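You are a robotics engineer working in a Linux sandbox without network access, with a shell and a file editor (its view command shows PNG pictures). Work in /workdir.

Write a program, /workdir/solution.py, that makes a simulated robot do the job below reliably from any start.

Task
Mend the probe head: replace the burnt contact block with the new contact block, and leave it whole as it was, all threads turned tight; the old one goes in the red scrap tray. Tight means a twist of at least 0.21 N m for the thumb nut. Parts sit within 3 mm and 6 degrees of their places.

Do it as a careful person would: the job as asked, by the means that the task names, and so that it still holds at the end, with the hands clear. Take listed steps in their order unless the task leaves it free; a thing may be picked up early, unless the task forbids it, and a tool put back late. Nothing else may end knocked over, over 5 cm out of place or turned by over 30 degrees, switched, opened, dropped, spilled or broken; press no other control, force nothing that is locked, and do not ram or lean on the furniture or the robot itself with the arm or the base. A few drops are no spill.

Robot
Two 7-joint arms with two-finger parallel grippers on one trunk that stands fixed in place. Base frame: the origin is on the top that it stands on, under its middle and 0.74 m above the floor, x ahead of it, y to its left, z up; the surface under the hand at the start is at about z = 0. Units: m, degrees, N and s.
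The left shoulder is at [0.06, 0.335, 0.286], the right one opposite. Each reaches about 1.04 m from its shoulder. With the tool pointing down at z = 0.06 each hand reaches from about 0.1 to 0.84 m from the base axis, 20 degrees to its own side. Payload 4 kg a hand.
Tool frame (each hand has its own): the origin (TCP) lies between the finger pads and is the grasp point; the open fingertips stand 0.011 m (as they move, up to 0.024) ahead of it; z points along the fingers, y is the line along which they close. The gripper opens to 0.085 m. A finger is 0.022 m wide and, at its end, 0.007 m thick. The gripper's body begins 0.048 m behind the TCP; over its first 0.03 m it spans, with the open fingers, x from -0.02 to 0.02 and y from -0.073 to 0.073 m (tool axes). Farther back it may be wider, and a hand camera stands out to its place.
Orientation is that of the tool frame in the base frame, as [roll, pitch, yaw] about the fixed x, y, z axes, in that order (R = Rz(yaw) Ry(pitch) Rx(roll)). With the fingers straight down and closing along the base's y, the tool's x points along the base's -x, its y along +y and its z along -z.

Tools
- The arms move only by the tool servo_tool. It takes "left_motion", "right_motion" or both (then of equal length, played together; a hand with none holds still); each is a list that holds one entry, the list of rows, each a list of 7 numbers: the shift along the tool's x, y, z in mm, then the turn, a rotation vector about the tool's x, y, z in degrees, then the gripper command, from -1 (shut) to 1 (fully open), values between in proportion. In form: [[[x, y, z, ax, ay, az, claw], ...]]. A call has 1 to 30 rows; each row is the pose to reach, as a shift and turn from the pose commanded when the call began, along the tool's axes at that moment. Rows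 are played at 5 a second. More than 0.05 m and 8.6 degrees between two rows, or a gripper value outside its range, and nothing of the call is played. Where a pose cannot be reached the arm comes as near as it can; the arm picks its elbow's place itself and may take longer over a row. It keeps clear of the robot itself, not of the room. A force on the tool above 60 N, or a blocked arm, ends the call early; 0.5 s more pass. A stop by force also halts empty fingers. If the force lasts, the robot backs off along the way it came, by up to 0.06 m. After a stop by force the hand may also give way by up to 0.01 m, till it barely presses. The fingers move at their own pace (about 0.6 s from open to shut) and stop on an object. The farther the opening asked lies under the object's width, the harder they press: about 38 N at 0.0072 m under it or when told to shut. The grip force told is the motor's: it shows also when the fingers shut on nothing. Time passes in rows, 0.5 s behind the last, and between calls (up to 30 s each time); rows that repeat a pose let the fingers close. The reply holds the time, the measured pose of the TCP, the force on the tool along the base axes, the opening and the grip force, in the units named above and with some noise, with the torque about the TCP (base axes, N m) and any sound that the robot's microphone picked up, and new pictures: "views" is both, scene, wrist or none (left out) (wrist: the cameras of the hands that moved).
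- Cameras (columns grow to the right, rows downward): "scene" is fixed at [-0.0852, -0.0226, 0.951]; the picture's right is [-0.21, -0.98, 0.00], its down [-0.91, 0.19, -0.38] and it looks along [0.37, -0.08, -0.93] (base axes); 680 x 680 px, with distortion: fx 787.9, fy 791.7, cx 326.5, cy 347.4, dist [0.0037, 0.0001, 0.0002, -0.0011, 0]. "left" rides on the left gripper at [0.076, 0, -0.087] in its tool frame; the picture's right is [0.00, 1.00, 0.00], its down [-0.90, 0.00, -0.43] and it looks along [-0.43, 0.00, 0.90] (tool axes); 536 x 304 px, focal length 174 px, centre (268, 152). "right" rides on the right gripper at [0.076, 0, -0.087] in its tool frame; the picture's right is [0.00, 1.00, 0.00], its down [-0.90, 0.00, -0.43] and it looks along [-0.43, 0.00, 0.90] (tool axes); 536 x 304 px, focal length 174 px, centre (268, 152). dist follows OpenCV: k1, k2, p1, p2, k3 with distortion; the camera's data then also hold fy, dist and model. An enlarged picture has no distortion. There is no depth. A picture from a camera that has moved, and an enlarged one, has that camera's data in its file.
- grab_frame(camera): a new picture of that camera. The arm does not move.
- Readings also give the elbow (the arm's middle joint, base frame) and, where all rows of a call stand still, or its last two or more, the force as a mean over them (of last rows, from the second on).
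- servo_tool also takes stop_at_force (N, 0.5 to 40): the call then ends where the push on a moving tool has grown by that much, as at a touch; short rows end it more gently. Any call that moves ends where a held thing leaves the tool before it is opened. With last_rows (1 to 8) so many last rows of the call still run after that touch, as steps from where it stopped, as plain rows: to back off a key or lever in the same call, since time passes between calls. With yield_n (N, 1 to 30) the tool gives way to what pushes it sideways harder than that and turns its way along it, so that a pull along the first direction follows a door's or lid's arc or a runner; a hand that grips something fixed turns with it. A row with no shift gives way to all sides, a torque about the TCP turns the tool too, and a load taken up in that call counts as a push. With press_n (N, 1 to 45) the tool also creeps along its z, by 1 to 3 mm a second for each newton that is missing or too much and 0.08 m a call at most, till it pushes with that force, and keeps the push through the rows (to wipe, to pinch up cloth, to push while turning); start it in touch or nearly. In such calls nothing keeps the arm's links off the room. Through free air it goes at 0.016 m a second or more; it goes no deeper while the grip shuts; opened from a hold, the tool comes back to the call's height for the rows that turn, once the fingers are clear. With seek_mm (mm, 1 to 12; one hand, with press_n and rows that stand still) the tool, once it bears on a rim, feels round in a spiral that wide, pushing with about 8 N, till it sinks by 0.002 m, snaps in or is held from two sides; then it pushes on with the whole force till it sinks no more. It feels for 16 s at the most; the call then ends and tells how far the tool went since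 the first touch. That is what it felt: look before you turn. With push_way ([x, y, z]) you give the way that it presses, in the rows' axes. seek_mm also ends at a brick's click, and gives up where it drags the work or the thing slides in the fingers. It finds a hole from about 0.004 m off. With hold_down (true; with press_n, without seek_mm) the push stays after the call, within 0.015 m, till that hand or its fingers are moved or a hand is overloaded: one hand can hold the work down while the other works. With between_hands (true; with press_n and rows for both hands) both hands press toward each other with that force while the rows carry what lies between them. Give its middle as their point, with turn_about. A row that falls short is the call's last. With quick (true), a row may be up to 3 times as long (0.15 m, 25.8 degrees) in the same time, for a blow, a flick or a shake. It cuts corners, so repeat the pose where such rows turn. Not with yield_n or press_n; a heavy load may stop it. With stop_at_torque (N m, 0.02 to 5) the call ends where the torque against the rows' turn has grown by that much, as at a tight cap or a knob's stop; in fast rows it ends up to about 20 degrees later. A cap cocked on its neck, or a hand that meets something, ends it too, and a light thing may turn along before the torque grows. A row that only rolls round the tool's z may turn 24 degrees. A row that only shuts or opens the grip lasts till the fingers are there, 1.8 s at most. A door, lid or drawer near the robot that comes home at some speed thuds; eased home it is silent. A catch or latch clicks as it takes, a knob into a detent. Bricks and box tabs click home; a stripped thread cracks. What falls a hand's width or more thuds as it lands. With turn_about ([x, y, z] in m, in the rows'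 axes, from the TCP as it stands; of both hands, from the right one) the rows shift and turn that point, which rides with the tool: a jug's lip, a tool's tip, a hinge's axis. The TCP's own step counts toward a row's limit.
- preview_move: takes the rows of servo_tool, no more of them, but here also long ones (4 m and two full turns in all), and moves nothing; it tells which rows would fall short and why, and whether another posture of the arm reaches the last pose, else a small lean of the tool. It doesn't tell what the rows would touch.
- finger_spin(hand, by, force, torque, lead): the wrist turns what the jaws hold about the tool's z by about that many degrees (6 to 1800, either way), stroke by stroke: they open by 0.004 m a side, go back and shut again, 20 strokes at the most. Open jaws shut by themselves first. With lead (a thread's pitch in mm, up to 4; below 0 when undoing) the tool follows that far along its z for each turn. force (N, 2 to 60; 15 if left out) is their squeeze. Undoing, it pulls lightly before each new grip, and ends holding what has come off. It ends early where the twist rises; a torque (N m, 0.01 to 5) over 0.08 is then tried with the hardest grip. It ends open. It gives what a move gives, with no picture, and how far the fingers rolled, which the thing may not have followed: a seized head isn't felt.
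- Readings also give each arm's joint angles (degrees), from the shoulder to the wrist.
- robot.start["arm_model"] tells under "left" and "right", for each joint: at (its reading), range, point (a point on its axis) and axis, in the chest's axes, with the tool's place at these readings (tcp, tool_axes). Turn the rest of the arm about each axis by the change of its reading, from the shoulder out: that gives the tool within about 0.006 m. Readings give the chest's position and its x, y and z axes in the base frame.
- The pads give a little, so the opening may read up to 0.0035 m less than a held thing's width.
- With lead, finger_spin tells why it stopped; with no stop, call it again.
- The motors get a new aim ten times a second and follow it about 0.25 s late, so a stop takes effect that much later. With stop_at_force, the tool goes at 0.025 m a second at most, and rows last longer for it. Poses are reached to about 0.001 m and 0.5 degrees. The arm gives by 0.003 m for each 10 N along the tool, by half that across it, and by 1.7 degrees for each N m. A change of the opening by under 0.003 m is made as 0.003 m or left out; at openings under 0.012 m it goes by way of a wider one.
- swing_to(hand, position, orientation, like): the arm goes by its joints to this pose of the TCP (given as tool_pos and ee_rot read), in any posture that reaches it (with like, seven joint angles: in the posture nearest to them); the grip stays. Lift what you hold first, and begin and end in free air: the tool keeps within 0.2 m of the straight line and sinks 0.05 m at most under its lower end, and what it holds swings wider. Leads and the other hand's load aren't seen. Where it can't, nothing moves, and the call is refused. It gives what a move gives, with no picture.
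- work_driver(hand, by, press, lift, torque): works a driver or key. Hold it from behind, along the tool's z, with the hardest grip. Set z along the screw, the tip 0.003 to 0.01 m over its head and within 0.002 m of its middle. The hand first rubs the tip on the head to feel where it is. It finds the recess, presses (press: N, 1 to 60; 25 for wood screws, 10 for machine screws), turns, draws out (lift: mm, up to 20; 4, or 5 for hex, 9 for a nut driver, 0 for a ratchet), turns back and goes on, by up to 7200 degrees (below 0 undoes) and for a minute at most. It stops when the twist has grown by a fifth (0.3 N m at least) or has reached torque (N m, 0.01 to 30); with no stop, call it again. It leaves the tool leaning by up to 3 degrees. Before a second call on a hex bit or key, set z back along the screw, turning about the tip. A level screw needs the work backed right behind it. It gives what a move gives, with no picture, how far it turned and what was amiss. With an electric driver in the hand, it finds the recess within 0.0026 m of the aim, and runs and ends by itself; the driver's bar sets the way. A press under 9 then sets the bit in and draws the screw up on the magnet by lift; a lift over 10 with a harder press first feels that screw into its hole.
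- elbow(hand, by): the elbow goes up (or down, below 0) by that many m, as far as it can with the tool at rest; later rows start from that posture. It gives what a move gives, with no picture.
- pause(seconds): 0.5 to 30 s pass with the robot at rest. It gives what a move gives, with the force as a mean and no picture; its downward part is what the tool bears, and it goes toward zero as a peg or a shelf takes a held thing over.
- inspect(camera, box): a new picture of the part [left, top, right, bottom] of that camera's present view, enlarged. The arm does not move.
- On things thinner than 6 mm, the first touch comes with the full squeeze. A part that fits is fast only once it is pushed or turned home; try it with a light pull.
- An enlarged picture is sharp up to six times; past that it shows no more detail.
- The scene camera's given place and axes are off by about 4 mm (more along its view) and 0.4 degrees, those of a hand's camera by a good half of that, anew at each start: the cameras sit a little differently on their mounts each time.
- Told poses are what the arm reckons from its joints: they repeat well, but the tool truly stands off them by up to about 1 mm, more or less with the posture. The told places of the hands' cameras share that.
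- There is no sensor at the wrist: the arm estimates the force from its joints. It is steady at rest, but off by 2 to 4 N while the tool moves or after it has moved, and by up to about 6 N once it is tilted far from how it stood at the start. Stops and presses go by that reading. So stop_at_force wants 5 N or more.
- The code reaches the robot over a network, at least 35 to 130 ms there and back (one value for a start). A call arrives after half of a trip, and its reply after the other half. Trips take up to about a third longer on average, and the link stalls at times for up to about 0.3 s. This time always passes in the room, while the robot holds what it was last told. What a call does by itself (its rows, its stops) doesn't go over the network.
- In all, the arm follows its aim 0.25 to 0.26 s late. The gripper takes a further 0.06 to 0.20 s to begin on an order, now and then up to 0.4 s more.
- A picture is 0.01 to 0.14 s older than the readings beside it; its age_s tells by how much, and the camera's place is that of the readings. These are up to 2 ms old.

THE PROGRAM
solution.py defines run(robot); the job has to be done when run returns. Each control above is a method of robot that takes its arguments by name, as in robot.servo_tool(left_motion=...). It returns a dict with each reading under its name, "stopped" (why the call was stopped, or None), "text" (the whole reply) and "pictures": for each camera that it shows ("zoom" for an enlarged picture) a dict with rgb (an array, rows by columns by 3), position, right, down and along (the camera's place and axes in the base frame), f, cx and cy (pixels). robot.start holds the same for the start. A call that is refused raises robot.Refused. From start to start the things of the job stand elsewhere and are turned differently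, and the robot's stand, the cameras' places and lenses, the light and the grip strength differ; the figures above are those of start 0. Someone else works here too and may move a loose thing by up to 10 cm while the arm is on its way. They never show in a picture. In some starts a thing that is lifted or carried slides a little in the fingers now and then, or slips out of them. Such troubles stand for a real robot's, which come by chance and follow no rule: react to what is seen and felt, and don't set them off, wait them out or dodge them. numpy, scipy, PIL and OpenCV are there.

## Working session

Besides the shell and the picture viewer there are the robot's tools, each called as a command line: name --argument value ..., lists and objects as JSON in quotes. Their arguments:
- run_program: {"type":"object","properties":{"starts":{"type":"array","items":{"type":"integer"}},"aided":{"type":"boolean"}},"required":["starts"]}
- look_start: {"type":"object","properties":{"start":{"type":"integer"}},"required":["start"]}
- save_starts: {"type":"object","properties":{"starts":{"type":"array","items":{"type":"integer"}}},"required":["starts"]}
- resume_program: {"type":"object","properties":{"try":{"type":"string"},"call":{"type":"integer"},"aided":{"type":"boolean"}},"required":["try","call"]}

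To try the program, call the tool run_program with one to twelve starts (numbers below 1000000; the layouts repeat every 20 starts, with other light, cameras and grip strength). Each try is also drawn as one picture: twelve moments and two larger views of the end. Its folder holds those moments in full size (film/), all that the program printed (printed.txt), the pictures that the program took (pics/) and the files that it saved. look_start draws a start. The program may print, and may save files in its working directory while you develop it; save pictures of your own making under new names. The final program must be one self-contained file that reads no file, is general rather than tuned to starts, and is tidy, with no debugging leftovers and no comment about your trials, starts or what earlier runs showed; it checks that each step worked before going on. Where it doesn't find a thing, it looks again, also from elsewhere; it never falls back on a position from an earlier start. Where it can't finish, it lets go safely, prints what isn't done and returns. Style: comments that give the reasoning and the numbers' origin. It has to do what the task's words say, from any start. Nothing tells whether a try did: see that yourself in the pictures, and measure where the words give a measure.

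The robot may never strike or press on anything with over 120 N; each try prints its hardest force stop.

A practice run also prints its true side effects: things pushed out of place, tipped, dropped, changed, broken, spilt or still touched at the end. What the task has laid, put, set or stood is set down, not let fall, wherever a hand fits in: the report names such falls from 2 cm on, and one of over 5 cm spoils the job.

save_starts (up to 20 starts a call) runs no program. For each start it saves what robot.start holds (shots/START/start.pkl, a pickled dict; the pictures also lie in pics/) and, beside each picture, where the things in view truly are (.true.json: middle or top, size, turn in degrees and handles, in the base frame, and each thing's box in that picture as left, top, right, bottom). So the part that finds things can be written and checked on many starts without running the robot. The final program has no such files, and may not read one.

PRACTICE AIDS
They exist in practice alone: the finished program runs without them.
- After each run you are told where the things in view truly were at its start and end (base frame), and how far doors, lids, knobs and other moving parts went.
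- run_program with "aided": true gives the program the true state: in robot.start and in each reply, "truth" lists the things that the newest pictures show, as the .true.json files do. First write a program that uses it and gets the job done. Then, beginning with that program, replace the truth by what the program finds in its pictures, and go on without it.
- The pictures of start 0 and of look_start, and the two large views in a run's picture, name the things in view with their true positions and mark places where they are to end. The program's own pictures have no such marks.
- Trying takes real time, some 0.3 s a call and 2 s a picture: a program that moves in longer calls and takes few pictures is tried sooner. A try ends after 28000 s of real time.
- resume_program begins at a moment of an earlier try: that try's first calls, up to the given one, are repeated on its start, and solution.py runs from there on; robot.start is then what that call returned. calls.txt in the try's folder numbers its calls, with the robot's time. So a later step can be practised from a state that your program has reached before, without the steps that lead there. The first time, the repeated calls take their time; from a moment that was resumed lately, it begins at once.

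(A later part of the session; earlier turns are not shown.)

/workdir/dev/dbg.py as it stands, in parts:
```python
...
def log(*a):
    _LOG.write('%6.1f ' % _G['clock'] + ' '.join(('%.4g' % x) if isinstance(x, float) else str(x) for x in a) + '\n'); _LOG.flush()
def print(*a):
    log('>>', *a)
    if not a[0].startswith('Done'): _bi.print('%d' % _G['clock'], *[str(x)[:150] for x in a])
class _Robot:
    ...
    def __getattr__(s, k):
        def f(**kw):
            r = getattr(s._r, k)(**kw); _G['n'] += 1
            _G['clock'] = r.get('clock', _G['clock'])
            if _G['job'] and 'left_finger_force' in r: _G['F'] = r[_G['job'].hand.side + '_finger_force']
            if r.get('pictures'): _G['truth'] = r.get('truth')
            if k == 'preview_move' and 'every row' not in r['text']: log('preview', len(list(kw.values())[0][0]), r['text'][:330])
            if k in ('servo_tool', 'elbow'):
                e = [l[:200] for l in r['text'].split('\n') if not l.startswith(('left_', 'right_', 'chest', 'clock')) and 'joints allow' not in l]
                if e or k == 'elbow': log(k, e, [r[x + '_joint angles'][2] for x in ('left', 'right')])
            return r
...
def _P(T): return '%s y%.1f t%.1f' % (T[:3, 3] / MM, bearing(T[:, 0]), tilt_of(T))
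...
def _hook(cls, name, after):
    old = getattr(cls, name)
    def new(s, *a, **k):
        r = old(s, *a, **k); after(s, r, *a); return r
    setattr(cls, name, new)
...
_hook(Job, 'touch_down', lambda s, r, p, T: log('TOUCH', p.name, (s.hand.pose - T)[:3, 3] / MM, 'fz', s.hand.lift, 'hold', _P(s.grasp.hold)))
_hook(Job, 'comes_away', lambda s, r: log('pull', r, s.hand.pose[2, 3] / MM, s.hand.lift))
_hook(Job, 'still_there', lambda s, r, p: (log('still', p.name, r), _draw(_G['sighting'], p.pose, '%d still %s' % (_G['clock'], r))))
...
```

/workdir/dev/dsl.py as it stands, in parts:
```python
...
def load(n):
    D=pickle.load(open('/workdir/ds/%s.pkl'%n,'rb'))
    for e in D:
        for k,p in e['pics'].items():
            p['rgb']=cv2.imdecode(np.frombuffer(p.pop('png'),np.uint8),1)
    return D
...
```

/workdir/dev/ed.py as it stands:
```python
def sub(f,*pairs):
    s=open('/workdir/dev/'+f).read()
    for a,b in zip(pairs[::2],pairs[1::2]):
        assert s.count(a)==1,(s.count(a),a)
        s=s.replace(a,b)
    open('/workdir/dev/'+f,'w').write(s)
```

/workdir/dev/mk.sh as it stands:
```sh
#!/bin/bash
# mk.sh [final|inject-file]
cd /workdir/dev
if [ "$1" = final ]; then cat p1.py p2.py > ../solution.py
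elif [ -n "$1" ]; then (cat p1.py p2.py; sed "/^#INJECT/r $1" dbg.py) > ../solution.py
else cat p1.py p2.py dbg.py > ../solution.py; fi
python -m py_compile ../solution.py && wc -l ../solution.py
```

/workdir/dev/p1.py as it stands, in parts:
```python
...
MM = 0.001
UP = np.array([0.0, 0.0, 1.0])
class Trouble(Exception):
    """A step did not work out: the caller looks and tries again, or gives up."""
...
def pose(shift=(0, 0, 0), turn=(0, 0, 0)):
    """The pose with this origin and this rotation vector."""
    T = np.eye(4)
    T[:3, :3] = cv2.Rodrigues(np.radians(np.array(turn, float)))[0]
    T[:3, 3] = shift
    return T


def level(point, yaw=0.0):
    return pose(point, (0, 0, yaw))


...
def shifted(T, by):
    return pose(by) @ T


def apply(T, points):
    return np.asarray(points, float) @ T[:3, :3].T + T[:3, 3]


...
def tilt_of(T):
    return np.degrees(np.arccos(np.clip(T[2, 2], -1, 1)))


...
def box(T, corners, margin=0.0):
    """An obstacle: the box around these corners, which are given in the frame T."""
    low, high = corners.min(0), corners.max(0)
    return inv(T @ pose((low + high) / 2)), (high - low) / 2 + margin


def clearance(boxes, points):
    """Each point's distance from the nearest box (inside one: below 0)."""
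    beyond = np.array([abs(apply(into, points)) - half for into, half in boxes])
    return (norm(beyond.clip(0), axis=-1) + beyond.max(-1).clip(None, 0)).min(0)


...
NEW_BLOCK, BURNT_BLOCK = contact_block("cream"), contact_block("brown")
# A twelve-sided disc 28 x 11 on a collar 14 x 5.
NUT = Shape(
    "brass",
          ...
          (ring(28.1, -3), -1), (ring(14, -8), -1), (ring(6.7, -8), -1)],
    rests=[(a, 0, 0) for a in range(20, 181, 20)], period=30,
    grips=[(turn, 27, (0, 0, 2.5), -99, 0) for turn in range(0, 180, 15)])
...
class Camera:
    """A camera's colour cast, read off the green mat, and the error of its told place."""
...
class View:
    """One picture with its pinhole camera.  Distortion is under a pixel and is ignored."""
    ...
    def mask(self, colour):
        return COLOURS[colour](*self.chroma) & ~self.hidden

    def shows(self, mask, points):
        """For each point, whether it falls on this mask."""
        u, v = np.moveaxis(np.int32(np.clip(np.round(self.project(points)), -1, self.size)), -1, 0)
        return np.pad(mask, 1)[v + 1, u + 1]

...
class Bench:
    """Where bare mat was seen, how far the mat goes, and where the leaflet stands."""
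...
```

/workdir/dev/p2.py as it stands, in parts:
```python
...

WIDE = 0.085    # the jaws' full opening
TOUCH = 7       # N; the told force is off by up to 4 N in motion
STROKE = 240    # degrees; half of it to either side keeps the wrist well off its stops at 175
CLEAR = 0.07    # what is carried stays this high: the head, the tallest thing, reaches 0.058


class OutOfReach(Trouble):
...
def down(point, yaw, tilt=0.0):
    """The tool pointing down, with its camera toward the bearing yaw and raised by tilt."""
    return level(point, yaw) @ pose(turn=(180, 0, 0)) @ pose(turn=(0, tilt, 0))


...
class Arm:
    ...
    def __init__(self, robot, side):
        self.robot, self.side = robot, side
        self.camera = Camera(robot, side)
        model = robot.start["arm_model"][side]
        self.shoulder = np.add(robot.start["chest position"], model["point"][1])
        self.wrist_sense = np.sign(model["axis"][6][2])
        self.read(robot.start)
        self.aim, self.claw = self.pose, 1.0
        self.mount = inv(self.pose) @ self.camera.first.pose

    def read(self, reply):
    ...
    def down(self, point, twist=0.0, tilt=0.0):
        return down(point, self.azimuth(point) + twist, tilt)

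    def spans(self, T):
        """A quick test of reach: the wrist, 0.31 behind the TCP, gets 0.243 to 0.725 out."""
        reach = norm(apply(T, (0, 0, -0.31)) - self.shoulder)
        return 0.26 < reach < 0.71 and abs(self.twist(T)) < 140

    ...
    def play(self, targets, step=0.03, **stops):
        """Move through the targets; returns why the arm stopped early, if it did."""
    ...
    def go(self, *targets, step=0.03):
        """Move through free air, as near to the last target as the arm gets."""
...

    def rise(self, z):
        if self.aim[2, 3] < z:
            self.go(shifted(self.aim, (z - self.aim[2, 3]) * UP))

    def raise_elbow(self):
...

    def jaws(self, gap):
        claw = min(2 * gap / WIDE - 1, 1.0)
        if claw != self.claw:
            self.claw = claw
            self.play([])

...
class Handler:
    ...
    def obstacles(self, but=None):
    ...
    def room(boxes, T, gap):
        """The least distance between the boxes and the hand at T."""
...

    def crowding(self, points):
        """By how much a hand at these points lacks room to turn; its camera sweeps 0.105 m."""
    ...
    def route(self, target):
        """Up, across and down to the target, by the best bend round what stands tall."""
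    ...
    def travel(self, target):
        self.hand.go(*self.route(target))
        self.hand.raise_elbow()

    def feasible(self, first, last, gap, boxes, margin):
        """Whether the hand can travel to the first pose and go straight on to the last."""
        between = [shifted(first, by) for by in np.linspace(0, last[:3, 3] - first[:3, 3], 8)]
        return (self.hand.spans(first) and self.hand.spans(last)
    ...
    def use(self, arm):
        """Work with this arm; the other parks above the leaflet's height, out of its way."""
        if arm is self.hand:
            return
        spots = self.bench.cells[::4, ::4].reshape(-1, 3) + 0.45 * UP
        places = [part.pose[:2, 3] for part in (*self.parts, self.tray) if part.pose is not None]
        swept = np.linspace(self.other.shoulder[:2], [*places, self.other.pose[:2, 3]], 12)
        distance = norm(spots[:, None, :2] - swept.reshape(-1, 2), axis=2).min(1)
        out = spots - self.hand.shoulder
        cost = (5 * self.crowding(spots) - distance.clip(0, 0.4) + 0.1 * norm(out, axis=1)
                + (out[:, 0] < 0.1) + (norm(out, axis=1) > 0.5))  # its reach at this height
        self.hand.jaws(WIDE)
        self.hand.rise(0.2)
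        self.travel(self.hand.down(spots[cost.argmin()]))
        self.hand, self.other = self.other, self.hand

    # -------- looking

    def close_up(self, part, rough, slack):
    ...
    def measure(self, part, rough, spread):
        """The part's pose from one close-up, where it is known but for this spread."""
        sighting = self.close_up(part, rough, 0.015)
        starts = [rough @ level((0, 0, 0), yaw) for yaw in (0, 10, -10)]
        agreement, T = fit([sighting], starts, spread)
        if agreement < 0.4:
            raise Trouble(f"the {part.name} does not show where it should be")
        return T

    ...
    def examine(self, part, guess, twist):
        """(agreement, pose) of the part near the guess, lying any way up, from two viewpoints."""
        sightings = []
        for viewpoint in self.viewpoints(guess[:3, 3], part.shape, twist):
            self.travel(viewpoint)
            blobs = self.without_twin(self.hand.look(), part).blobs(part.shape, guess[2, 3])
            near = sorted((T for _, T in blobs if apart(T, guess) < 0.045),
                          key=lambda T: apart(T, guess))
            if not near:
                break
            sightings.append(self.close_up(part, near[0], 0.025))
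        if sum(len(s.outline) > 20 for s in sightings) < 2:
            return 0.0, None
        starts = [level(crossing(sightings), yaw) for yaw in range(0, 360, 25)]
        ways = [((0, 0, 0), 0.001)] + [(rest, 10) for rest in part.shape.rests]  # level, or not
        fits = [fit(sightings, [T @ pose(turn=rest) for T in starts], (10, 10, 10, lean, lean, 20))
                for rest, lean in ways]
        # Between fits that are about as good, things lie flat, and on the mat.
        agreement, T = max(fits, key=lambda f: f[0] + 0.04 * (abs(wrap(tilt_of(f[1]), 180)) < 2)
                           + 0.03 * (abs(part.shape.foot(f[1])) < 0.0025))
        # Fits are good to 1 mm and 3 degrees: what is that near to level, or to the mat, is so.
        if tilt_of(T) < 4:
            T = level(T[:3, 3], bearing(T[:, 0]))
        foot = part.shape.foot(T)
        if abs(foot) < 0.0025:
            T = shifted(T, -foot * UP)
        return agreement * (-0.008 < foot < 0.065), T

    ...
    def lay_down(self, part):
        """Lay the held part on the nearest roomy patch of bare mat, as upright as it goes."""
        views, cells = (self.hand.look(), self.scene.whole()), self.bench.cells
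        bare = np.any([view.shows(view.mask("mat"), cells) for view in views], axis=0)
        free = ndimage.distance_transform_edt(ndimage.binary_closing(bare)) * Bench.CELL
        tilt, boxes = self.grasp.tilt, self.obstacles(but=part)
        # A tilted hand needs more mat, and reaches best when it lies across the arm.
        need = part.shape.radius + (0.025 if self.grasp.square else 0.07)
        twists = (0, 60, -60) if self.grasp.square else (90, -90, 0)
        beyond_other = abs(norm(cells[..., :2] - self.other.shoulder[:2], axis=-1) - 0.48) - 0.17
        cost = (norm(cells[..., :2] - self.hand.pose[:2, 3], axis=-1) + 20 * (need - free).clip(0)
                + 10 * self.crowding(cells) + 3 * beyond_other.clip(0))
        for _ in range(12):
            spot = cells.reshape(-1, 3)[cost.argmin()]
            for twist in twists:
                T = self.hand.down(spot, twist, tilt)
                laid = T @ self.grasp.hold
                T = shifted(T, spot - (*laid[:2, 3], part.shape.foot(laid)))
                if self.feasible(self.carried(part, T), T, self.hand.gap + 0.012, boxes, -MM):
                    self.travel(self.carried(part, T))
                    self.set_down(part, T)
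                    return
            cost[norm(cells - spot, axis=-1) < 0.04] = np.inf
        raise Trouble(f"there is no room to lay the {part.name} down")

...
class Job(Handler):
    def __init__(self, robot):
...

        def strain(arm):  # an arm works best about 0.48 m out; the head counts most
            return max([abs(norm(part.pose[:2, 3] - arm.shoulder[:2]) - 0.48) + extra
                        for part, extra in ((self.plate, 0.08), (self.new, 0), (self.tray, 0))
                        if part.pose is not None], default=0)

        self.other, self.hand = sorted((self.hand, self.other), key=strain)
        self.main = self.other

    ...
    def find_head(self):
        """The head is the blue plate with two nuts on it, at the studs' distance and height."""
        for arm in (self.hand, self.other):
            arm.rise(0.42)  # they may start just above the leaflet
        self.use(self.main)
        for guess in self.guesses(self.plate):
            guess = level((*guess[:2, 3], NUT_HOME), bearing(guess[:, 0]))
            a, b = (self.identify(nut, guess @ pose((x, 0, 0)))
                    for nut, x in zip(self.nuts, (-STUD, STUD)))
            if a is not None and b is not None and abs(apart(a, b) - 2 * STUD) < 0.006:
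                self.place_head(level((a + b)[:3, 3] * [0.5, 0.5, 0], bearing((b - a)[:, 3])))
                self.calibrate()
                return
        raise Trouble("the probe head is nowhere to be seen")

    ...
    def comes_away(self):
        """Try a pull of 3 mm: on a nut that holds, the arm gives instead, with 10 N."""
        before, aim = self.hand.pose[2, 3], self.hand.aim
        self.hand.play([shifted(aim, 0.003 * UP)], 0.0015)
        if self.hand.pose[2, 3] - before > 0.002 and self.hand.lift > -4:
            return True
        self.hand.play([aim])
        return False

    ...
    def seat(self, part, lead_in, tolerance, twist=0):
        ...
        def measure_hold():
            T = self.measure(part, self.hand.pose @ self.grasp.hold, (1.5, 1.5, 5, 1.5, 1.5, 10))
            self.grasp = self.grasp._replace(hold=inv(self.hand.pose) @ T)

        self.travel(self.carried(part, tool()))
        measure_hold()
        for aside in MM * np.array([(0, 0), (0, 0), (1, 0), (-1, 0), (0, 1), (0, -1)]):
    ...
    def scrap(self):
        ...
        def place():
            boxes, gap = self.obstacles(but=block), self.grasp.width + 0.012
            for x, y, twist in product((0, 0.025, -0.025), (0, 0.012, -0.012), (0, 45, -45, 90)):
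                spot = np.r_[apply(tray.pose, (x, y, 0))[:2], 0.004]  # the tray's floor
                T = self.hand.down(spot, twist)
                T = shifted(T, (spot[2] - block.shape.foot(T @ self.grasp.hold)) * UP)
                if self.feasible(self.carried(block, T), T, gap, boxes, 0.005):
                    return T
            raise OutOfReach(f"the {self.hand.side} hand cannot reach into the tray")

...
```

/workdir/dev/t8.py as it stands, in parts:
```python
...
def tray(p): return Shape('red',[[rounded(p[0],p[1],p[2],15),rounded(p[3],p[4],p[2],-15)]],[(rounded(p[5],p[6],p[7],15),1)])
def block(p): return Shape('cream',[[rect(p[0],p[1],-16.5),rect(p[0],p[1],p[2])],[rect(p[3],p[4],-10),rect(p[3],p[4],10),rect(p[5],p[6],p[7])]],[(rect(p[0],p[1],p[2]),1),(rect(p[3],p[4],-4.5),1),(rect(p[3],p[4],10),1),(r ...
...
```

```bash
cd /workdir/dev && cat > t12.py <<'E'
from p1 import *
import json,types,sys
D='../runs/020_start41/pics/'
def pic(n):
    p=json.load(open(D+n+'.json')); p['rgb']=cv2.imread(D+n+'.png')[...,::-1].copy(); return p
R=types.SimpleNamespace(start=dict(pictures={k:pic('000_'+k) for k in('scene','left','right')}))
C={k:Camera(R,k) for k in('scene','left','right')}
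B=Bench([c.first for c in C.values()])
V=[View(pic('150_right'),C['right']),View(pic('151_scene'),C['scene'])]
b=[v.shows(v.mask('mat'),B.cells) for v in V]
m=np.dstack([b[0],B.mat,b[1]]).astype(np.uint8)*200
m=cv2.resize(m[::-1,::-1][60:220,80:280],None,fx=3,fy=3,interpolation=0)
for x,y in((.175,.034),(.147,.005)): cv2.circle(m,(int(((0.9-y)/.005-80)*3),int(((1-x)/.005-60)*3)),6,(255,255,0),1)
out=np.zeros((800,1300,3),np.uint8); out[:480,:600]=m
for v,(r,c) in zip(V,((490,0),(0,610))):
    im=v.rgb.copy(); k=v.mask('mat'); im[k]=im[k]//2+np.uint8([0,0,100]); out[r:r+im.shape[0],c:c+im.shape[1]]=im
cv2.imwrite('/tmp/a.png',out[...,::-1])
E
python t12.py
```

```text
(no output)
```

View /tmp/a.png

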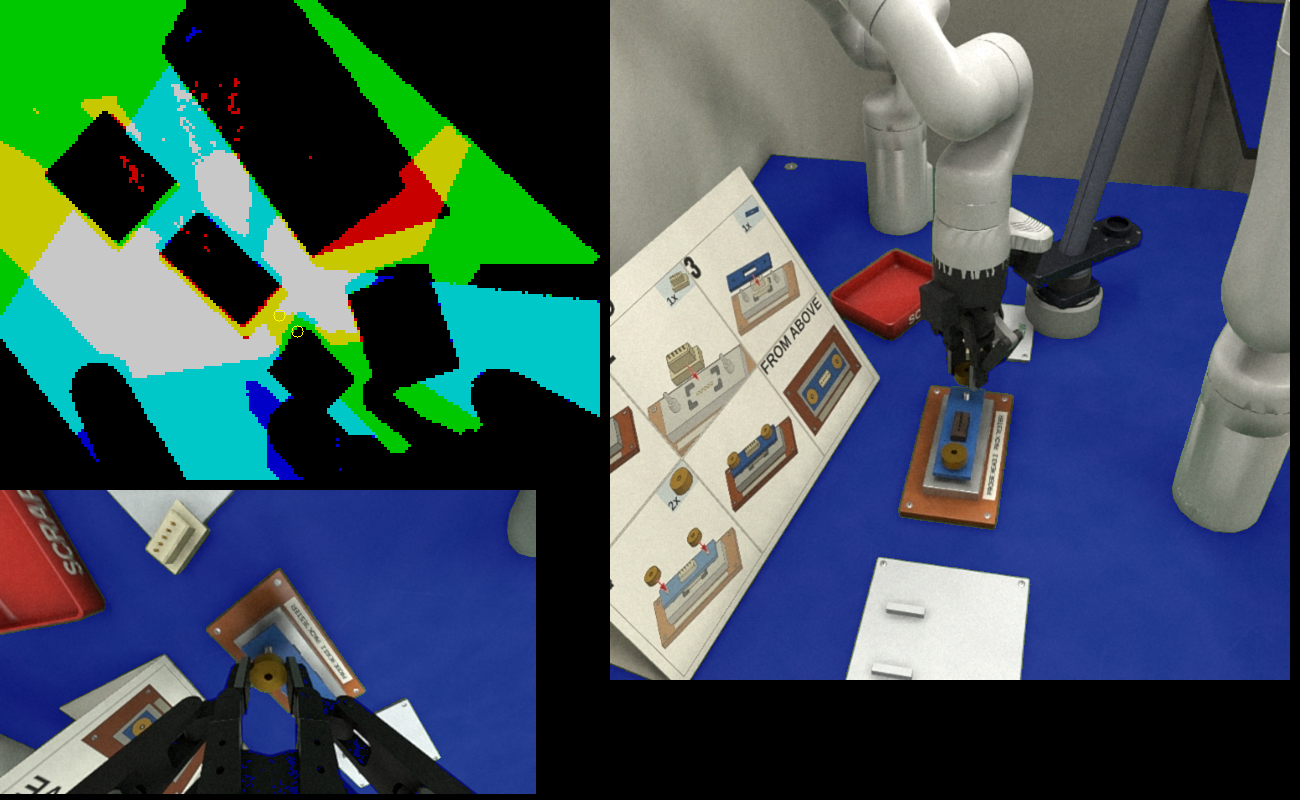

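```bash
cd /workdir/dev && python - <<'E'
from ed import sub
sub('p1.py',
'''# A twelve-sided disc 28 x 11 on a collar 14 x 5.
''','''# A twelve-sided disc 28 x 11 on a collar 14 x 5.  Tipped onto both, it leans by 38 degrees.
''',
'''[(a, 0, 0) for a in range(20, 181, 20)]''','''[(a, 0, 0) for a in (20, 38, 70, 90, 110, 142, 180)]''')
sub('p2.py',
'''        self.wrist_sense = np.sign(model["axis"][6][2])
''','''        self.shoulder_sense, self.wrist_sense = (np.sign(model["axis"][k][2]) for k in (0, 6))
''',
'''        return 0.26 < reach < 0.71 and''','''        return 0.25 < reach < 0.71 and''',
'''    def jaws(self, gap):
''','''    def back_to_front(self):
        """Whether the shoulder is half a turn round, so that its stops lie amid the work."""
        return self.joints[1] < -5 and abs(self.joints[2]) > 60

    def turn_shoulder_round(self):
        """High up and at easy reach, swing into the plain posture with the elbow on top."""
        self.rise(HIGH)
        azimuth = self.azimuth(self.pose[:3, 3])
        point = apply(level(self.shoulder * [1, 1, 0], azimuth), (0.44, 0, HIGH))
        like = [float(self.shoulder_sense * azimuth), 18, 0, 65, 0, 97, 0]
        try:
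            self.read(self.robot.swing_to(hand=self.side, position=point.tolist(),
                                          orientation=[180, 0, float(azimuth)], like=like))
            self.aim = self.pose
        except self.robot.Refused as refusal:
            print(f"  the {self.side} arm keeps its posture: {refusal}")

    def jaws(self, gap):
''',
'''CLEAR = 0.07    # what is carried stays this high: the head, the tallest thing, reaches 0.058
''','''CLEAR = 0.07    # what is carried stays this high: the head, the tallest thing, reaches 0.058
HIGH = 0.42     # a hand this high turns freely over the leaflet, which reaches 0.265
''',
'''        self.hand.go(*self.route(target))
        self.hand.raise_elbow()
''','''        self.hand.go(*self.route(target))
        if self.hand.back_to_front():
            self.hand.turn_shoulder_round()
            self.hand.go(*self.route(target))
        self.hand.raise_elbow()
''',
'''.reshape(-1, 3) + 0.45 * UP''','''.reshape(-1, 3) + HIGH * UP''',
'''        self.hand, self.other = self.other, self.hand
''','''        self.hand, self.other = self.other, self.hand
        if self.hand.back_to_front():
            self.hand.turn_shoulder_round()
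''',
'''            arm.rise(0.42)  # they may start just above the leaflet''','''            arm.rise(HIGH)''',
'''        starts = [rough @ level((0, 0, 0), yaw) for yaw in (0, 10, -10)]
''','''        leans = (0, 20, -20) if spread[3] > 1 else (0,)
        starts = [rough @ pose(turn=turn) for turn in product(leans, leans, (0, 10, -10))]
''',
'''        if abs(foot) < 0.0025:
            T = shifted''','''        if foot < 0.0025:
            T = shifted''',
'''        tilt, boxes = self.grasp.tilt, self.obstacles(but=part)
''','''        for near in self.parts:  # the fingers will need room round the other parts too
            if near is not part and near.pose is not None:
                free = np.minimum(free, clearance([box(near.pose, near.shape.corners, 0.02)], cells))
        tilt, boxes = self.grasp.tilt, self.obstacles(but=part)
''',
''' + 20 * (need - free).clip(0)''',''' + 30 * (need - free).clip(0)''',
'''        self.hand.play([shifted(aim, 0.003 * UP)], 0.0015)
''','''        self.hand.play([shifted(aim, (before + 0.003 - aim[2, 3]) * UP)], 0.0015)
''',
'''            self.grasp = self.grasp._replace(hold=inv(self.hand.pose) @ T)
''','''            self.grasp = self.grasp._replace(hold=inv(self.hand.pose) @ T)
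            if tilt_of(self.grasp.hold) < 165:
                raise Trouble(f"the {part.name} sits askew in the fingers")
''',
'''        def strain(arm):  # an arm works best about 0.48 m out; the head counts most
            return max([abs(norm(part.pose[:2, 3] - arm.shoulder[:2]) - 0.48) + extra
                        for part, extra in ((self.plate, 0.08), (self.new, 0), (self.tray, 0))
                        if part.pose is not None], default=0)
''','''        def strain(arm):
            # An arm works best 0.48 m out.  The head has to lie within 0.14 of that, whereas
            # the other arm can help with the tray and the new block.
            off = [0 if part.pose is None else abs(norm(part.pose[:2, 3] - arm.shoulder[:2]) - 0.48)
                   for part in (self.plate, self.new, self.tray)]
            return max(off[0], 0.14), max(off[0] + 0.08, *off[1:])
''',
'''            for x, y, twist in product((0, 0.025, -0.025), (0, 0.012, -0.012), (0, 45, -45, 90)):
                spot = np.r_[apply(tray.pose, (x, y, 0))[:2], 0.004]  # the tray's floor
                T = self.hand.down(spot, twist)
''','''            for tilt, x, y, twist in product((0, 10, -10), (0, 0.025, -0.025), (0, 0.012, -0.012),
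                                             (0, 45, -45, 90)):
                spot = np.r_[apply(tray.pose, (x, y, 0))[:2], 0.004]  # the tray's floor
                T = self.hand.down(spot, twist, tilt)
''')
sub('dbg.py',
'''_hook(Job, 'comes_away', lambda s, r: log('pull', r, s.hand.pose[2, 3] / MM, s.hand.lift))''',
'''_Z = []
_hook(Arm, 'read', lambda s, r, a: _Z.append('%.1f/%.0f' % (s.pose[2, 3] / MM, s.lift)))
_hook(Job, 'comes_away', lambda s, r: log('pull', r, *_Z[-2 if r else -3:]))
_hook(Arm, 'turn_shoulder_round', lambda s, r: log('SWUNG', s.side, _P(s.pose), s.joints))''',
'''if k in ('servo_tool', 'elbow'):''','''if k in ('servo_tool', 'elbow', 'swing_to'):''')
E
./mk.sh; sed -n '/def route/,/return \[up/p' p2.py
```

```text
1443 ../solution.py
    def route(self, target):
        """Up, across and down to the target, by the best bend round what stands tall."""
        z = max(self.hand.aim[2, 3], target[2, 3])
        up, over = (shifted(T, (z - T[2, 3]) * UP) for T in (self.hand.aim, target))
        a, b = up[:3, 3], over[:3, 3]
        bends = (a + b) / 2 + np.mgrid[-10:11, -10:11, 0:1].reshape(3, -1).T * 0.03
        # Each centimetre of room that is lacking adds the way's length once more.
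        cost = sum(norm(bends - end, axis=1) ** 1.01
                   * (1 + 100 * self.crowding(np.linspace(end, bends, 12)).mean(0))
                   for end in (a, b))
        turning = self.hand.way([up, over], step=9)
        bend = turning[(len(turning) - 1) // 2].copy()
        bend[:3, 3] = bends[cost.argmin()]
        return [up, bend, over, target]
```

```bash
cd /workdir/dev && python - <<'E'
from ed import sub
sub('p2.py',
'''    def rise(self, z):
        if self.aim[2, 3] < z:
            self.go(shifted(self.aim, (z - self.aim[2, 3]) * UP))
''','''    def raised(self, T, z):
        """T raised to the height z; above 0.15 m, only as far as the elbow stays bent."""
        wrist = apply(T, WRIST) - self.shoulder
        ceiling = T[2, 3] - wrist[2] + np.sqrt(max(0.68 ** 2 - wrist[:2] @ wrist[:2], 0))
        return shifted(T, max(min(z, max(ceiling, 0.15)) - T[2, 3], 0) * UP)

    def rise(self, z):
        if self.aim[2, 3] < z - MM:
            self.go(self.raised(self.aim, z))
''',
'''        """A quick test of reach: the wrist, 0.31 behind the TCP, gets 0.243 to 0.725 out."""
        reach = norm(apply(T, (0, 0, -0.31)) - self.shoulder)
''','''        """A quick test of reach: the wrist gets 0.243 to 0.725 from the shoulder."""
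        reach = norm(apply(T, WRIST) - self.shoulder)
''',
'''WIDE = 0.085 ''','''WRIST = (0, 0, -0.31)  # in the tool frame, from the arm's model
WIDE = 0.085 ''',
'''        up, over = (shifted(T, (z - T[2, 3]) * UP) for T in (self.hand.aim, target))''',
'''        up, over = (self.hand.raised(T, z) for T in (self.hand.aim, target))''')
E
cat > inj.py <<'E'
import random as _rnd
_I = {}
_lift = Job.lift
def _lift2(s, part):
    _lift(s, part)
    if 'rng' not in _I:
        R = _I['rng'] = _rnd.Random(int(s.scene.first.rgb.sum()))
        _I['plan'] = {(R.choice(s.nuts).name, R.choice((1, 2))), ('clamp plate', R.choice((1, 2, 9))), ('burnt block', R.choice((1, 1, 9))), ('new block', 1)}
    R = _I['rng']; _I[part.name] = n = _I.get(part.name, 0) + 1
    if (part.name, n) not in _I['plan']: return
    a = s.hand.pose[:3, 3]
    goal = s.tray.pose if part is s.burnt else part.home
    for _ in range(200):
        p = a + (goal[:3, 3] - a) * R.random() * [1, 1, 0] + [R.gauss(0, .035), R.gauss(0, .035), 0.012]
        if s.crowding(p) < 0.01: break
    else: p = a
    k = R.uniform(0, 6.28); t = R.choice((0, 0, 25, 35)) if part is not s.plate else 0
    T = s.hand.aim.copy(); T[:3, 3] = p; T2 = T @ pose(turn=(t * np.cos(k), t * np.sin(k), 0))
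    if s.room(s.obstacles(but=part), T2, 0.06) > 0.01: T = T2
    s.travel(T)
    s.hand.jaws(s.hand.gap + 0.02); s.hand.jaws(0)
    raise Trouble('INJECTED drop of %s tilt %d' % (part.name, 180 - tilt_of(T)))
Job.lift = _lift2
E
./mk.sh inj.py; rm -rf ../runs/020*/pics
```

```text
1473 ../solution.py
```

run_program --starts '[61,52,43,44,46,51,53,55,56,50,48,40]' --aided true

```text
start 61: the program ran to its end; ended at 1450 s after 822 calls; force stops 0; side effects: none; picture: runs/021_start61/film.png
truly, at the start (base frame, m): new contact block middle [0.147, 0.005, 0.023], turned 145.0 degrees; clamp plate middle [0.256, 0.131, 0.039], turned -133.0 degrees; thumb nut middle [0.289, 0.167, 0.05], turned -133.0 degrees; thumb nut middle [0.224, 0.096, 0.05], turned -133.0 degrees; burnt contact block middle [0.256, 0.131, 0.04], turned -133.0 degrees; red scrap tray top [0.176, -0.15, 0.004], turned -161.0 degrees; leaflet middle [0.498, 0.024, 0.133], turned -144.0 degrees; red scrap tray middle [0.176, -0.15, 0.015], turned -161.0 degrees
truly, at the end (base frame, m): new contact block middle [0.256, 0.131, 0.04], turned 47.0 degrees; clamp plate middle [0.255, 0.132, 0.039], turned -133.0 degrees; thumb nut middle [0.289, 0.167, 0.05], turned 1.0 degrees; thumb nut middle [0.224, 0.096, 0.05], turned -30.0 degrees; burnt contact block middle [0.196, -0.13, 0.021], turned -123.0 degrees; red scrap tray top [0.176, -0.15, 0.004], turned -161.0 degrees; red scrap tray middle [0.176, -0.15, 0.015], turned -161.0 degrees; leaflet middle [0.498, 0.024, 0.133], turned -144.0 degrees
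509   INJECTED drop of clamp plate tilt 0
516   the right hand cannot get at the clamp plate
533   the left hand cannot get at the clamp plate
556   the right hand cannot get at the clamp plate
577   the left hand cannot get at the clamp plate
597   the right hand cannot get at the clamp plate
616   the left hand cannot get at the clamp plate
759   INJECTED drop of new block tilt 34
885   INJECTED drop of first thumb nut tilt 0
clock 1450 calls 822 real 1261

start 52: the program ran to its end; ended at 1452 s after 838 calls; force stops 0; side effects: none; picture: runs/021_start52/film.png
truly, at the start (base frame, m): new contact block middle [0.335, 0.021, 0.017], turned 173.0 degrees; clamp plate middle [0.199, 0.031, 0.039], turned -99.0 degrees; thumb nut middle [0.207, 0.078, 0.05], turned -99.0 degrees; thumb nut middle [0.192, -0.017, 0.05], turned -99.0 degrees; burnt contact block middle [0.199, 0.031, 0.04], turned -99.0 degrees; red scrap tray top [0.324, -0.268, 0.004], turned -96.0 degrees; leaflet middle [0.53, 0.06, 0.133], turned -100.0 degrees; red scrap tray middle [0.324, -0.268, 0.015], turned -96.0 degrees
truly, at the end (base frame, m): new contact block middle [0.199, 0.031, 0.04], turned -99.0 degrees; clamp plate middle [0.199, 0.031, 0.039], turned -99.0 degrees; thumb nut middle [0.207, 0.078, 0.05], turned -134.0 degrees; thumb nut middle [0.192, -0.017, 0.05], turned 111.0 degrees; burnt contact block middle [0.324, -0.268, 0.021], turned -165.0 degrees; red scrap tray top [0.324, -0.268, 0.004], turned -96.0 degrees; red scrap tray middle [0.324, -0.268, 0.015], turned -96.0 degrees; leaflet middle [0.53, 0.06, 0.133], turned -100.0 degrees
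261   stopped in row 8 (right hand): the held thing left the tool; the commanded pose is now the measured one
539   stopped in row 4 (right hand): the held thing left the tool; the commanded pose is now the measured one
710   INJECTED drop of new block tilt 0
780   INJECTED drop of clamp plate tilt 0
836   the jaws missed the first thumb nut
1040   INJECTED drop of second thumb nut tilt 0
1072   stopped in row 5 (right hand): the held thing left the tool; the commanded pose is now the measured one
clock 1452 calls 838 real 1291

start 43: the program ran to its end; ended at 1459 s after 853 calls; force stops 0; side effects: none; picture: runs/021_start43/film.png
truly, at the start (base frame, m): new contact block middle [0.224, 0.091, 0.017], turned -147.0 degrees; clamp plate middle [0.359, 0.133, 0.039], turned -97.0 degrees; thumb nut middle [0.365, 0.181, 0.05], turned -97.0 degrees; thumb nut middle [0.353, 0.085, 0.05], turned -97.0 degrees; burnt contact block middle [0.359, 0.133, 0.04], turned -97.0 degrees; red scrap tray top [0.435, -0.176, 0.004], turned -120.0 degrees; leaflet middle [0.588, 0.197, 0.133], turned -88.0 degrees; red scrap tray middle [0.435, -0.176, 0.015], turned -120.0 degrees
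truly, at the end (base frame, m): new contact block middle [0.359, 0.133, 0.04], turned -97.0 degrees; clamp plate middle [0.358, 0.134, 0.039], turned -97.0 degrees; thumb nut middle [0.365, 0.181, 0.05], turned 173.0 degrees; thumb nut middle [0.353, 0.085, 0.05], turned -8.0 degrees; burnt contact block middle [0.435, -0.176, 0.021], turned -157.0 degrees; red scrap tray top [0.435, -0.176, 0.004], turned -120.0 degrees; red scrap tray middle [0.435, -0.176, 0.015], turned -120.0 degrees; leaflet middle [0.588, 0.197, 0.133], turned -88.0 degrees
508   stopped in row 11 (right hand): the held thing left the tool; the commanded pose is now the measured one
509   the clamp plate has slipped
597   INJECTED drop of new block tilt 0
663   INJECTED drop of clamp plate tilt 0
726   INJECTED drop of first thumb nut tilt 35
788   stopped in row 7 (right hand): the held thing left the tool; the commanded pose is now the measured one
857   stopped in row 7 (right hand): the held thing left the tool; the commanded pose is now the measured one
clock 1459 calls 853 real 1264

start 44: the program ran to its end; ended at 703 s after 388 calls; force stops 0; side effects: none; picture: runs/021_start44/film.png
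truly, at the start (base frame, m): new contact block middle [0.094, 0.092, 0.017], turned 156.0 degrees; clamp plate middle [0.343, 0.18, 0.039], turned -102.0 degrees; thumb nut middle [0.353, 0.227, 0.05], turned -102.0 degrees; thumb nut middle [0.333, 0.133, 0.05], turned -102.0 degrees; burnt contact block middle [0.343, 0.18, 0.04], turned -102.0 degrees; red scrap tray top [0.453, -0.142, 0.004], turned -97.0 degrees; red scrap tray middle [0.453, -0.142, 0.015], turned -97.0 degrees; leaflet middle [0.584, 0.18, 0.133], turned -82.0 degrees
truly, at the end (base frame, m): new contact block middle [0.094, 0.092, 0.017], turned 156.0 degrees; clamp plate middle [0.282, 0.154, 0.011], turned -102.0 degrees; thumb nut middle [0.25, 0.207, 0.008], turned -125.0 degrees; thumb nut middle [0.255, 0.07, 0.008], turned 25.0 degrees; burnt contact block middle [0.343, 0.18, 0.041], turned -102.0 degrees; red scrap tray top [0.453, -0.142, 0.004], turned -97.0 degrees; leaflet middle [0.584, 0.18, 0.133], turned -82.0 degrees; red scrap tray middle [0.453, -0.142, 0.015], turned -97.0 degrees
465   INJECTED drop of second thumb nut tilt 0
499   INJECTED drop of clamp plate tilt 0
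518   the fingers did not get down to the clamp plate
535   the fingers did not get down to the clamp plate
551   the fingers did not get down to the clamp plate
567   the fingers did not get down to the clamp plate
587   the jaws missed the clamp plate
594   the right hand cannot get at the clamp plate
617   the left hand cannot get at the clamp plate
639   the right hand cannot get at the clamp plate
661   the left hand cannot get at the clamp plate
682   the right hand cannot get at the clamp plate
703   the left hand cannot get at the clamp plate
703 Stopped: twelve attempts at the clamp plate have failed.  Not done: take off the clamp plate; put the burnt block in the tray; fit the new block; fit 
clock 703 calls 388 real 621

start 46: the program ran to its end; ended at 829 s after 414 calls; force stops 0; side effects: none; picture: runs/021_start46/film.png
truly, at the start (base frame, m): new contact block middle [0.26, -0.115, 0.023], turned -73.0 degrees; clamp plate middle [0.28, 0.146, 0.039], turned -87.0 degrees; thumb nut middle [0.278, 0.194, 0.05], turned -87.0 degrees; thumb nut middle [0.283, 0.098, 0.05], turned -87.0 degrees; burnt contact block middle [0.28, 0.146, 0.04], turned -87.0 degrees; red scrap tray top [0.492, -0.157, 0.004], turned -68.0 degrees; leaflet middle [0.465, 0.227, 0.133], turned -93.0 degrees; red scrap tray middle [0.492, -0.157, 0.015], turned -68.0 degrees
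truly, at the end (base frame, m): new contact block middle [0.26, -0.115, 0.023], turned -73.0 degrees; clamp plate middle [0.135, 0.125, 0.003], turned -99.0 degrees; thumb nut middle [0.16, -0.014, 0.008], turned 37.0 degrees; thumb nut middle [0.229, 0.019, 0.008], turned 29.0 degrees; burnt contact block middle [0.465, -0.139, 0.015], turned 35.0 degrees; red scrap tray top [0.492, -0.157, 0.004], turned -68.0 degrees; red scrap tray middle [0.492, -0.157, 0.015], turned -68.0 degrees; leaflet middle [0.465, 0.227, 0.133], turned -93.0 degrees
570   INJECTED drop of burnt block tilt 0
581   the right hand cannot get at the burnt block
604   the left hand cannot get at the burnt block
628   the right hand cannot get at the burnt block
650   the left hand cannot get at the burnt block
675   the right hand cannot get at the burnt block
696   the left hand cannot get at the burnt block
721   the right hand cannot get at the burnt block
743   the left hand cannot get at the burnt block
768   the right hand cannot get at the burnt block
789   the left hand cannot get at the burnt block
821   the right hand cannot get at the burnt block
821 Stopped: twelve attempts at the burnt block have failed.  Not done: put the burnt block in the tray; fit the new block; fit the clamp plate; screw on 
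clock 828 calls 414 real 833

start 51: the program ran to its end; ended at 1475 s after 913 calls; force stops 0; side effects: none; picture: runs/021_start51/film.png
truly, at the start (base frame, m): new contact block middle [0.107, 0.159, 0.017], turned 172.0 degrees; clamp plate middle [0.362, 0.124, 0.039], turned -150.0 degrees; thumb nut middle [0.404, 0.148, 0.05], turned -150.0 degrees; thumb nut middle [0.321, 0.1, 0.05], turned -150.0 degrees; burnt contact block middle [0.362, 0.124, 0.04], turned -150.0 degrees; red scrap tray top [0.172, -0.13, 0.004], turned 171.0 degrees; leaflet middle [0.545, -0.056, 0.133], turned -165.0 degrees; red scrap tray middle [0.172, -0.13, 0.015], turned 171.0 degrees
truly, at the end (base frame, m): new contact block middle [0.362, 0.124, 0.04], turned 30.0 degrees; clamp plate middle [0.362, 0.125, 0.039], turned -150.0 degrees; thumb nut middle [0.404, 0.148, 0.05], turned 163.0 degrees; thumb nut middle [0.321, 0.1, 0.05], turned 149.0 degrees; burnt contact block middle [0.173, -0.13, 0.021], turned 103.0 degrees; red scrap tray top [0.172, -0.13, 0.004], turned 171.0 degrees; red scrap tray middle [0.172, -0.13, 0.015], turned 171.0 degrees; leaflet middle [0.545, -0.056, 0.133], turned -165.0 degrees
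459   INJECTED drop of second thumb nut tilt 0
477   the right hand cannot get at the second thumb nut
730   INJECTED drop of burnt block tilt 34
753   the burnt block is nowhere to be seen
849   INJECTED drop of new block tilt 25
clock 1475 calls 913 real 1308

start 53: the program ran to its end; ended at 1417 s after 836 calls; force stops 0; side effects: none; picture: runs/021_start53/film.png
truly, at the start (base frame, m): new contact block middle [0.151, -0.218, 0.017], turned 91.0 degrees; clamp plate middle [0.311, 0.024, 0.039], turned -103.0 degrees; thumb nut middle [0.322, 0.071, 0.05], turned -103.0 degrees; thumb nut middle [0.3, -0.023, 0.05], turned -103.0 degrees; burnt contact block middle [0.311, 0.024, 0.04], turned -103.0 degrees; red scrap tray top [0.358, -0.305, 0.004], turned -103.0 degrees; red scrap tray middle [0.358, -0.305, 0.015], turned -103.0 degrees; leaflet middle [0.601, -0.106, 0.133], turned -107.0 degrees
truly, at the end (base frame, m): new contact block middle [0.311, 0.024, 0.04], turned 77.0 degrees; clamp plate middle [0.31, 0.024, 0.039], turned -104.0 degrees; thumb nut middle [0.322, 0.071, 0.05], turned 87.0 degrees; thumb nut middle [0.3, -0.023, 0.05], turned 119.0 degrees; burnt contact block middle [0.346, -0.303, 0.021], turned 114.0 degrees; red scrap tray top [0.358, -0.305, 0.004], turned -103.0 degrees; red scrap tray middle [0.358, -0.305, 0.015], turned -103.0 degrees; leaflet middle [0.601, -0.106, 0.133], turned -107.0 degrees
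259   INJECTED drop of first thumb nut tilt 0
584   INJECTED drop of clamp plate tilt 0
658   INJECTED drop of burnt block tilt 34
794   INJECTED drop of new block tilt 0
clock 1417 calls 836 real 1292

start 55: the program ran to its end; ended at 1245 s after 744 calls; force stops 0; side effects: none; picture: runs/021_start55/film.png
truly, at the start (base frame, m): new contact block middle [0.117, 0.043, 0.017], turned -114.0 degrees; clamp plate middle [0.252, 0.147, 0.039], turned -76.0 degrees; thumb nut middle [0.241, 0.193, 0.05], turned -76.0 degrees; thumb nut middle [0.264, 0.1, 0.05], turned -76.0 degrees; burnt contact block middle [0.252, 0.147, 0.04], turned -76.0 degrees; red scrap tray top [0.476, -0.149, 0.004], turned -82.0 degrees; leaflet middle [0.447, 0.326, 0.133], turned -87.0 degrees; red scrap tray middle [0.476, -0.149, 0.015], turned -82.0 degrees
truly, at the end (base frame, m): new contact block middle [0.252, 0.146, 0.04], turned -76.0 degrees; clamp plate middle [0.252, 0.147, 0.039], turned -76.0 degrees; thumb nut middle [0.241, 0.193, 0.05], turned -162.0 degrees; thumb nut middle [0.264, 0.1, 0.05], turned -134.0 degrees; burnt contact block middle [0.476, -0.148, 0.021], turned -156.0 degrees; red scrap tray top [0.476, -0.149, 0.004], turned -82.0 degrees; red scrap tray middle [0.476, -0.149, 0.015], turned -82.0 degrees; leaflet middle [0.447, 0.326, 0.133], turned -87.0 degrees
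453   INJECTED drop of second thumb nut tilt 24
605   INJECTED drop of new block tilt 25
637   stopped in row 7 (right hand): the held thing left the tool; the commanded pose is now the measured one
clock 1244 calls 744 real 1199

start 56: the program ran to its end; ended at 886 s after 551 calls; force stops 0; side effects: none; picture: runs/021_start56/film.png
truly, at the start (base frame, m): new contact block middle [0.307, 0.078, 0.023], turned -166.0 degrees; clamp plate middle [0.437, 0.182, 0.039], turned -146.0 degrees; thumb nut middle [0.477, 0.209, 0.05], turned -146.0 degrees; thumb nut middle [0.397, 0.155, 0.05], turned -146.0 degrees; burnt contact block middle [0.437, 0.182, 0.04], turned -146.0 degrees; red scrap tray top [0.255, -0.117, 0.004], turned -158.0 degrees; leaflet middle [0.597, 0.044, 0.133], turned -139.0 degrees; red scrap tray middle [0.255, -0.117, 0.015], turned -158.0 degrees
truly, at the end (base frame, m): new contact block middle [0.307, 0.078, 0.023], turned -166.0 degrees; clamp plate middle [0.454, 0.394, 0.003], turned -171.0 degrees; thumb nut middle [0.41, 0.275, 0.008], turned -18.0 degrees; thumb nut middle [0.345, 0.23, 0.008], turned 107.0 degrees; burnt contact block middle [0.199, 0.22, 0.017], turned -40.0 degrees; red scrap tray top [0.255, -0.117, 0.004], turned -158.0 degrees; red scrap tray middle [0.255, -0.117, 0.015], turned -158.0 degrees; leaflet middle [0.597, 0.044, 0.133], turned -139.0 degrees
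520   INJECTED drop of burnt block tilt 0
553   the burnt block is nowhere to be seen
608   stopped in row 17 (left hand): the arm was blocked (hand on the other arm); the commanded pose is now the measured one
884 Stopped: twelve attempts at the burnt block have failed.  Not done: put the burnt block in the tray; fit the new block; fit the clamp plate; screw on 
clock 886 calls 551 real 836

start 50: the program ran to its end; ended at 1067 s after 600 calls; force stops 0; side effects: none; picture: runs/021_start50/film.png
truly, at the start (base frame, m): new contact block middle [0.435, 0.235, 0.017], turned -145.0 degrees; clamp plate middle [0.308, 0.187, 0.039], turned -89.0 degrees; thumb nut middle [0.307, 0.235, 0.05], turned -89.0 degrees; thumb nut middle [0.309, 0.139, 0.05], turned -89.0 degrees; burnt contact block middle [0.308, 0.187, 0.04], turned -89.0 degrees; red scrap tray top [0.525, -0.1, 0.004], turned -111.0 degrees; leaflet middle [0.606, 0.301, 0.133], turned -87.0 degrees; red scrap tray middle [0.525, -0.1, 0.015], turned -111.0 degrees
truly, at the end (base frame, m): new contact block middle [0.308, 0.187, 0.041], turned 91.0 degrees; clamp plate middle [0.385, 0.147, 0.003], turned -87.0 degrees; thumb nut middle [0.23, 0.064, 0.008], turned 28.0 degrees; thumb nut middle [0.437, 0.075, 0.008], turned 164.0 degrees; burnt contact block middle [0.525, -0.1, 0.021], turned -153.0 degrees; red scrap tray top [0.525, -0.1, 0.004], turned -111.0 degrees; leaflet middle [0.606, 0.301, 0.133], turned -87.0 degrees; red scrap tray middle [0.525, -0.1, 0.015], turned -111.0 degrees
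268   INJECTED drop of first thumb nut tilt 0
599   INJECTED drop of clamp plate tilt 0
642   INJECTED drop of burnt block tilt 25
813   INJECTED drop of new block tilt 35
868   the right hand cannot get at the clamp plate
887   the left hand cannot get at the clamp plate
906   the right hand cannot get at the clamp plate
923   the left hand cannot get at the clamp plate
941   the right hand cannot get at the clamp plate
958   the left hand cannot get at the clamp plate
977   the right hand cannot get at the clamp plate
994   the left hand cannot get at the clamp plate
1013   the right hand cannot get at the clamp plate
1030   the left hand cannot get at the clamp plate
1049   the right hand cannot get at the clamp plate
1067   the left hand cannot get at the clamp plate
1067 Stopped: twelve attempts at the clamp plate have failed.  Not done: fit the clamp plate; screw on the first thumb nut; screw on the second thumb nut; 
clock 1067 calls 600 real 971

start 48: the program ran to its end; ended at 1498 s after 889 calls; force stops 0; side effects: none; picture: runs/021_start48/film.png
truly, at the start (base frame, m): new contact block middle [0.354, 0.203, 0.017], turned 43.0 degrees; clamp plate middle [0.447, 0.076, 0.039], turned -167.0 degrees; thumb nut middle [0.494, 0.087, 0.05], turned -167.0 degrees; thumb nut middle [0.4, 0.065, 0.05], turned -167.0 degrees; burnt contact block middle [0.447, 0.076, 0.04], turned -167.0 degrees; red scrap tray top [0.237, -0.184, 0.004], turned 160.0 degrees; leaflet middle [0.6, -0.19, 0.133], turned -170.0 degrees; red scrap tray middle [0.237, -0.184, 0.015], turned 160.0 degrees
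truly, at the end (base frame, m): new contact block middle [0.447, 0.076, 0.04], turned -167.0 degrees; clamp plate middle [0.447, 0.077, 0.039], turned -167.0 degrees; thumb nut middle [0.494, 0.087, 0.05], turned 71.0 degrees; thumb nut middle [0.4, 0.065, 0.05], turned -146.0 degrees; burnt contact block middle [0.237, -0.184, 0.021], turned 109.0 degrees; red scrap tray top [0.237, -0.184, 0.004], turned 160.0 degrees; red scrap tray middle [0.237, -0.184, 0.015], turned 160.0 degrees; leaflet middle [0.6, -0.19, 0.133], turned -170.0 degrees
587   INJECTED drop of new block tilt 0
610   the fingers did not get down to the new block
679   stopped in row 11 (left hand): the held thing left the tool; the commanded pose is now the measured one
681   the new block has slipped
790   INJECTED drop of clamp plate tilt 0
853   INJECTED drop of first thumb nut tilt 34
clock 1497 calls 889 real 1356

start 40: the program ran to its end; ended at 949 s after 589 calls; force stops 1, the hardest at 60 N; side effects: none; picture: runs/021_start40/film.png
truly, at the start (base frame, m): new contact block middle [0.157, -0.273, 0.017], turned -51.0 degrees; clamp plate middle [0.29, 0.033, 0.039], turned -101.0 degrees; thumb nut middle [0.299, 0.081, 0.05], turned -101.0 degrees; thumb nut middle [0.281, -0.014, 0.05], turned -101.0 degrees; burnt contact block middle [0.29, 0.033, 0.04], turned -101.0 degrees; red scrap tray top [0.341, -0.28, 0.004], turned -93.0 degrees; leaflet middle [0.596, -0.071, 0.133], turned -99.0 degrees; red scrap tray middle [0.341, -0.28, 0.015], turned -93.0 degrees
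truly, at the end (base frame, m): new contact block middle [0.29, 0.033, 0.041], turned -101.0 degrees; clamp plate middle [0.361, 0.029, 0.003], turned -101.0 degrees; thumb nut middle [0.46, 0.043, 0.008], turned 98.0 degrees; thumb nut middle [0.191, 0.005, 0.008], turned 1.0 degrees; burnt contact block middle [0.341, -0.28, 0.021], turned 115.0 degrees; leaflet middle [0.596, -0.071, 0.133], turned -99.0 degrees; red scrap tray middle [0.341, -0.28, 0.015], turned -93.0 degrees
484   INJECTED drop of second thumb nut tilt 0
565   INJECTED drop of burnt block tilt 25
631   the new block has been moved
668   INJECTED drop of new block tilt 35
740   INJECTED drop of clamp plate tilt 0
748   the left hand cannot get at the clamp plate
783   the jaws missed the clamp plate
790   the right hand cannot get at the clamp plate
817   the left hand cannot get at the clamp plate
837   the right hand cannot get at the clamp plate
856   the left hand cannot get at the clamp plate
875   the right hand cannot get at the clamp plate
892   the left hand cannot get at the clamp plate
912   the right hand cannot get at the clamp plate
929   the left hand cannot get at the clamp plate
949   the right hand cannot get at the clamp plate
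949 Stopped: twelve attempts at the clamp plate have failed.  Not done: fit the clamp plate; screw on the first thumb nut; screw on the second thumb nut; 
clock 949 calls 589 real 919
```

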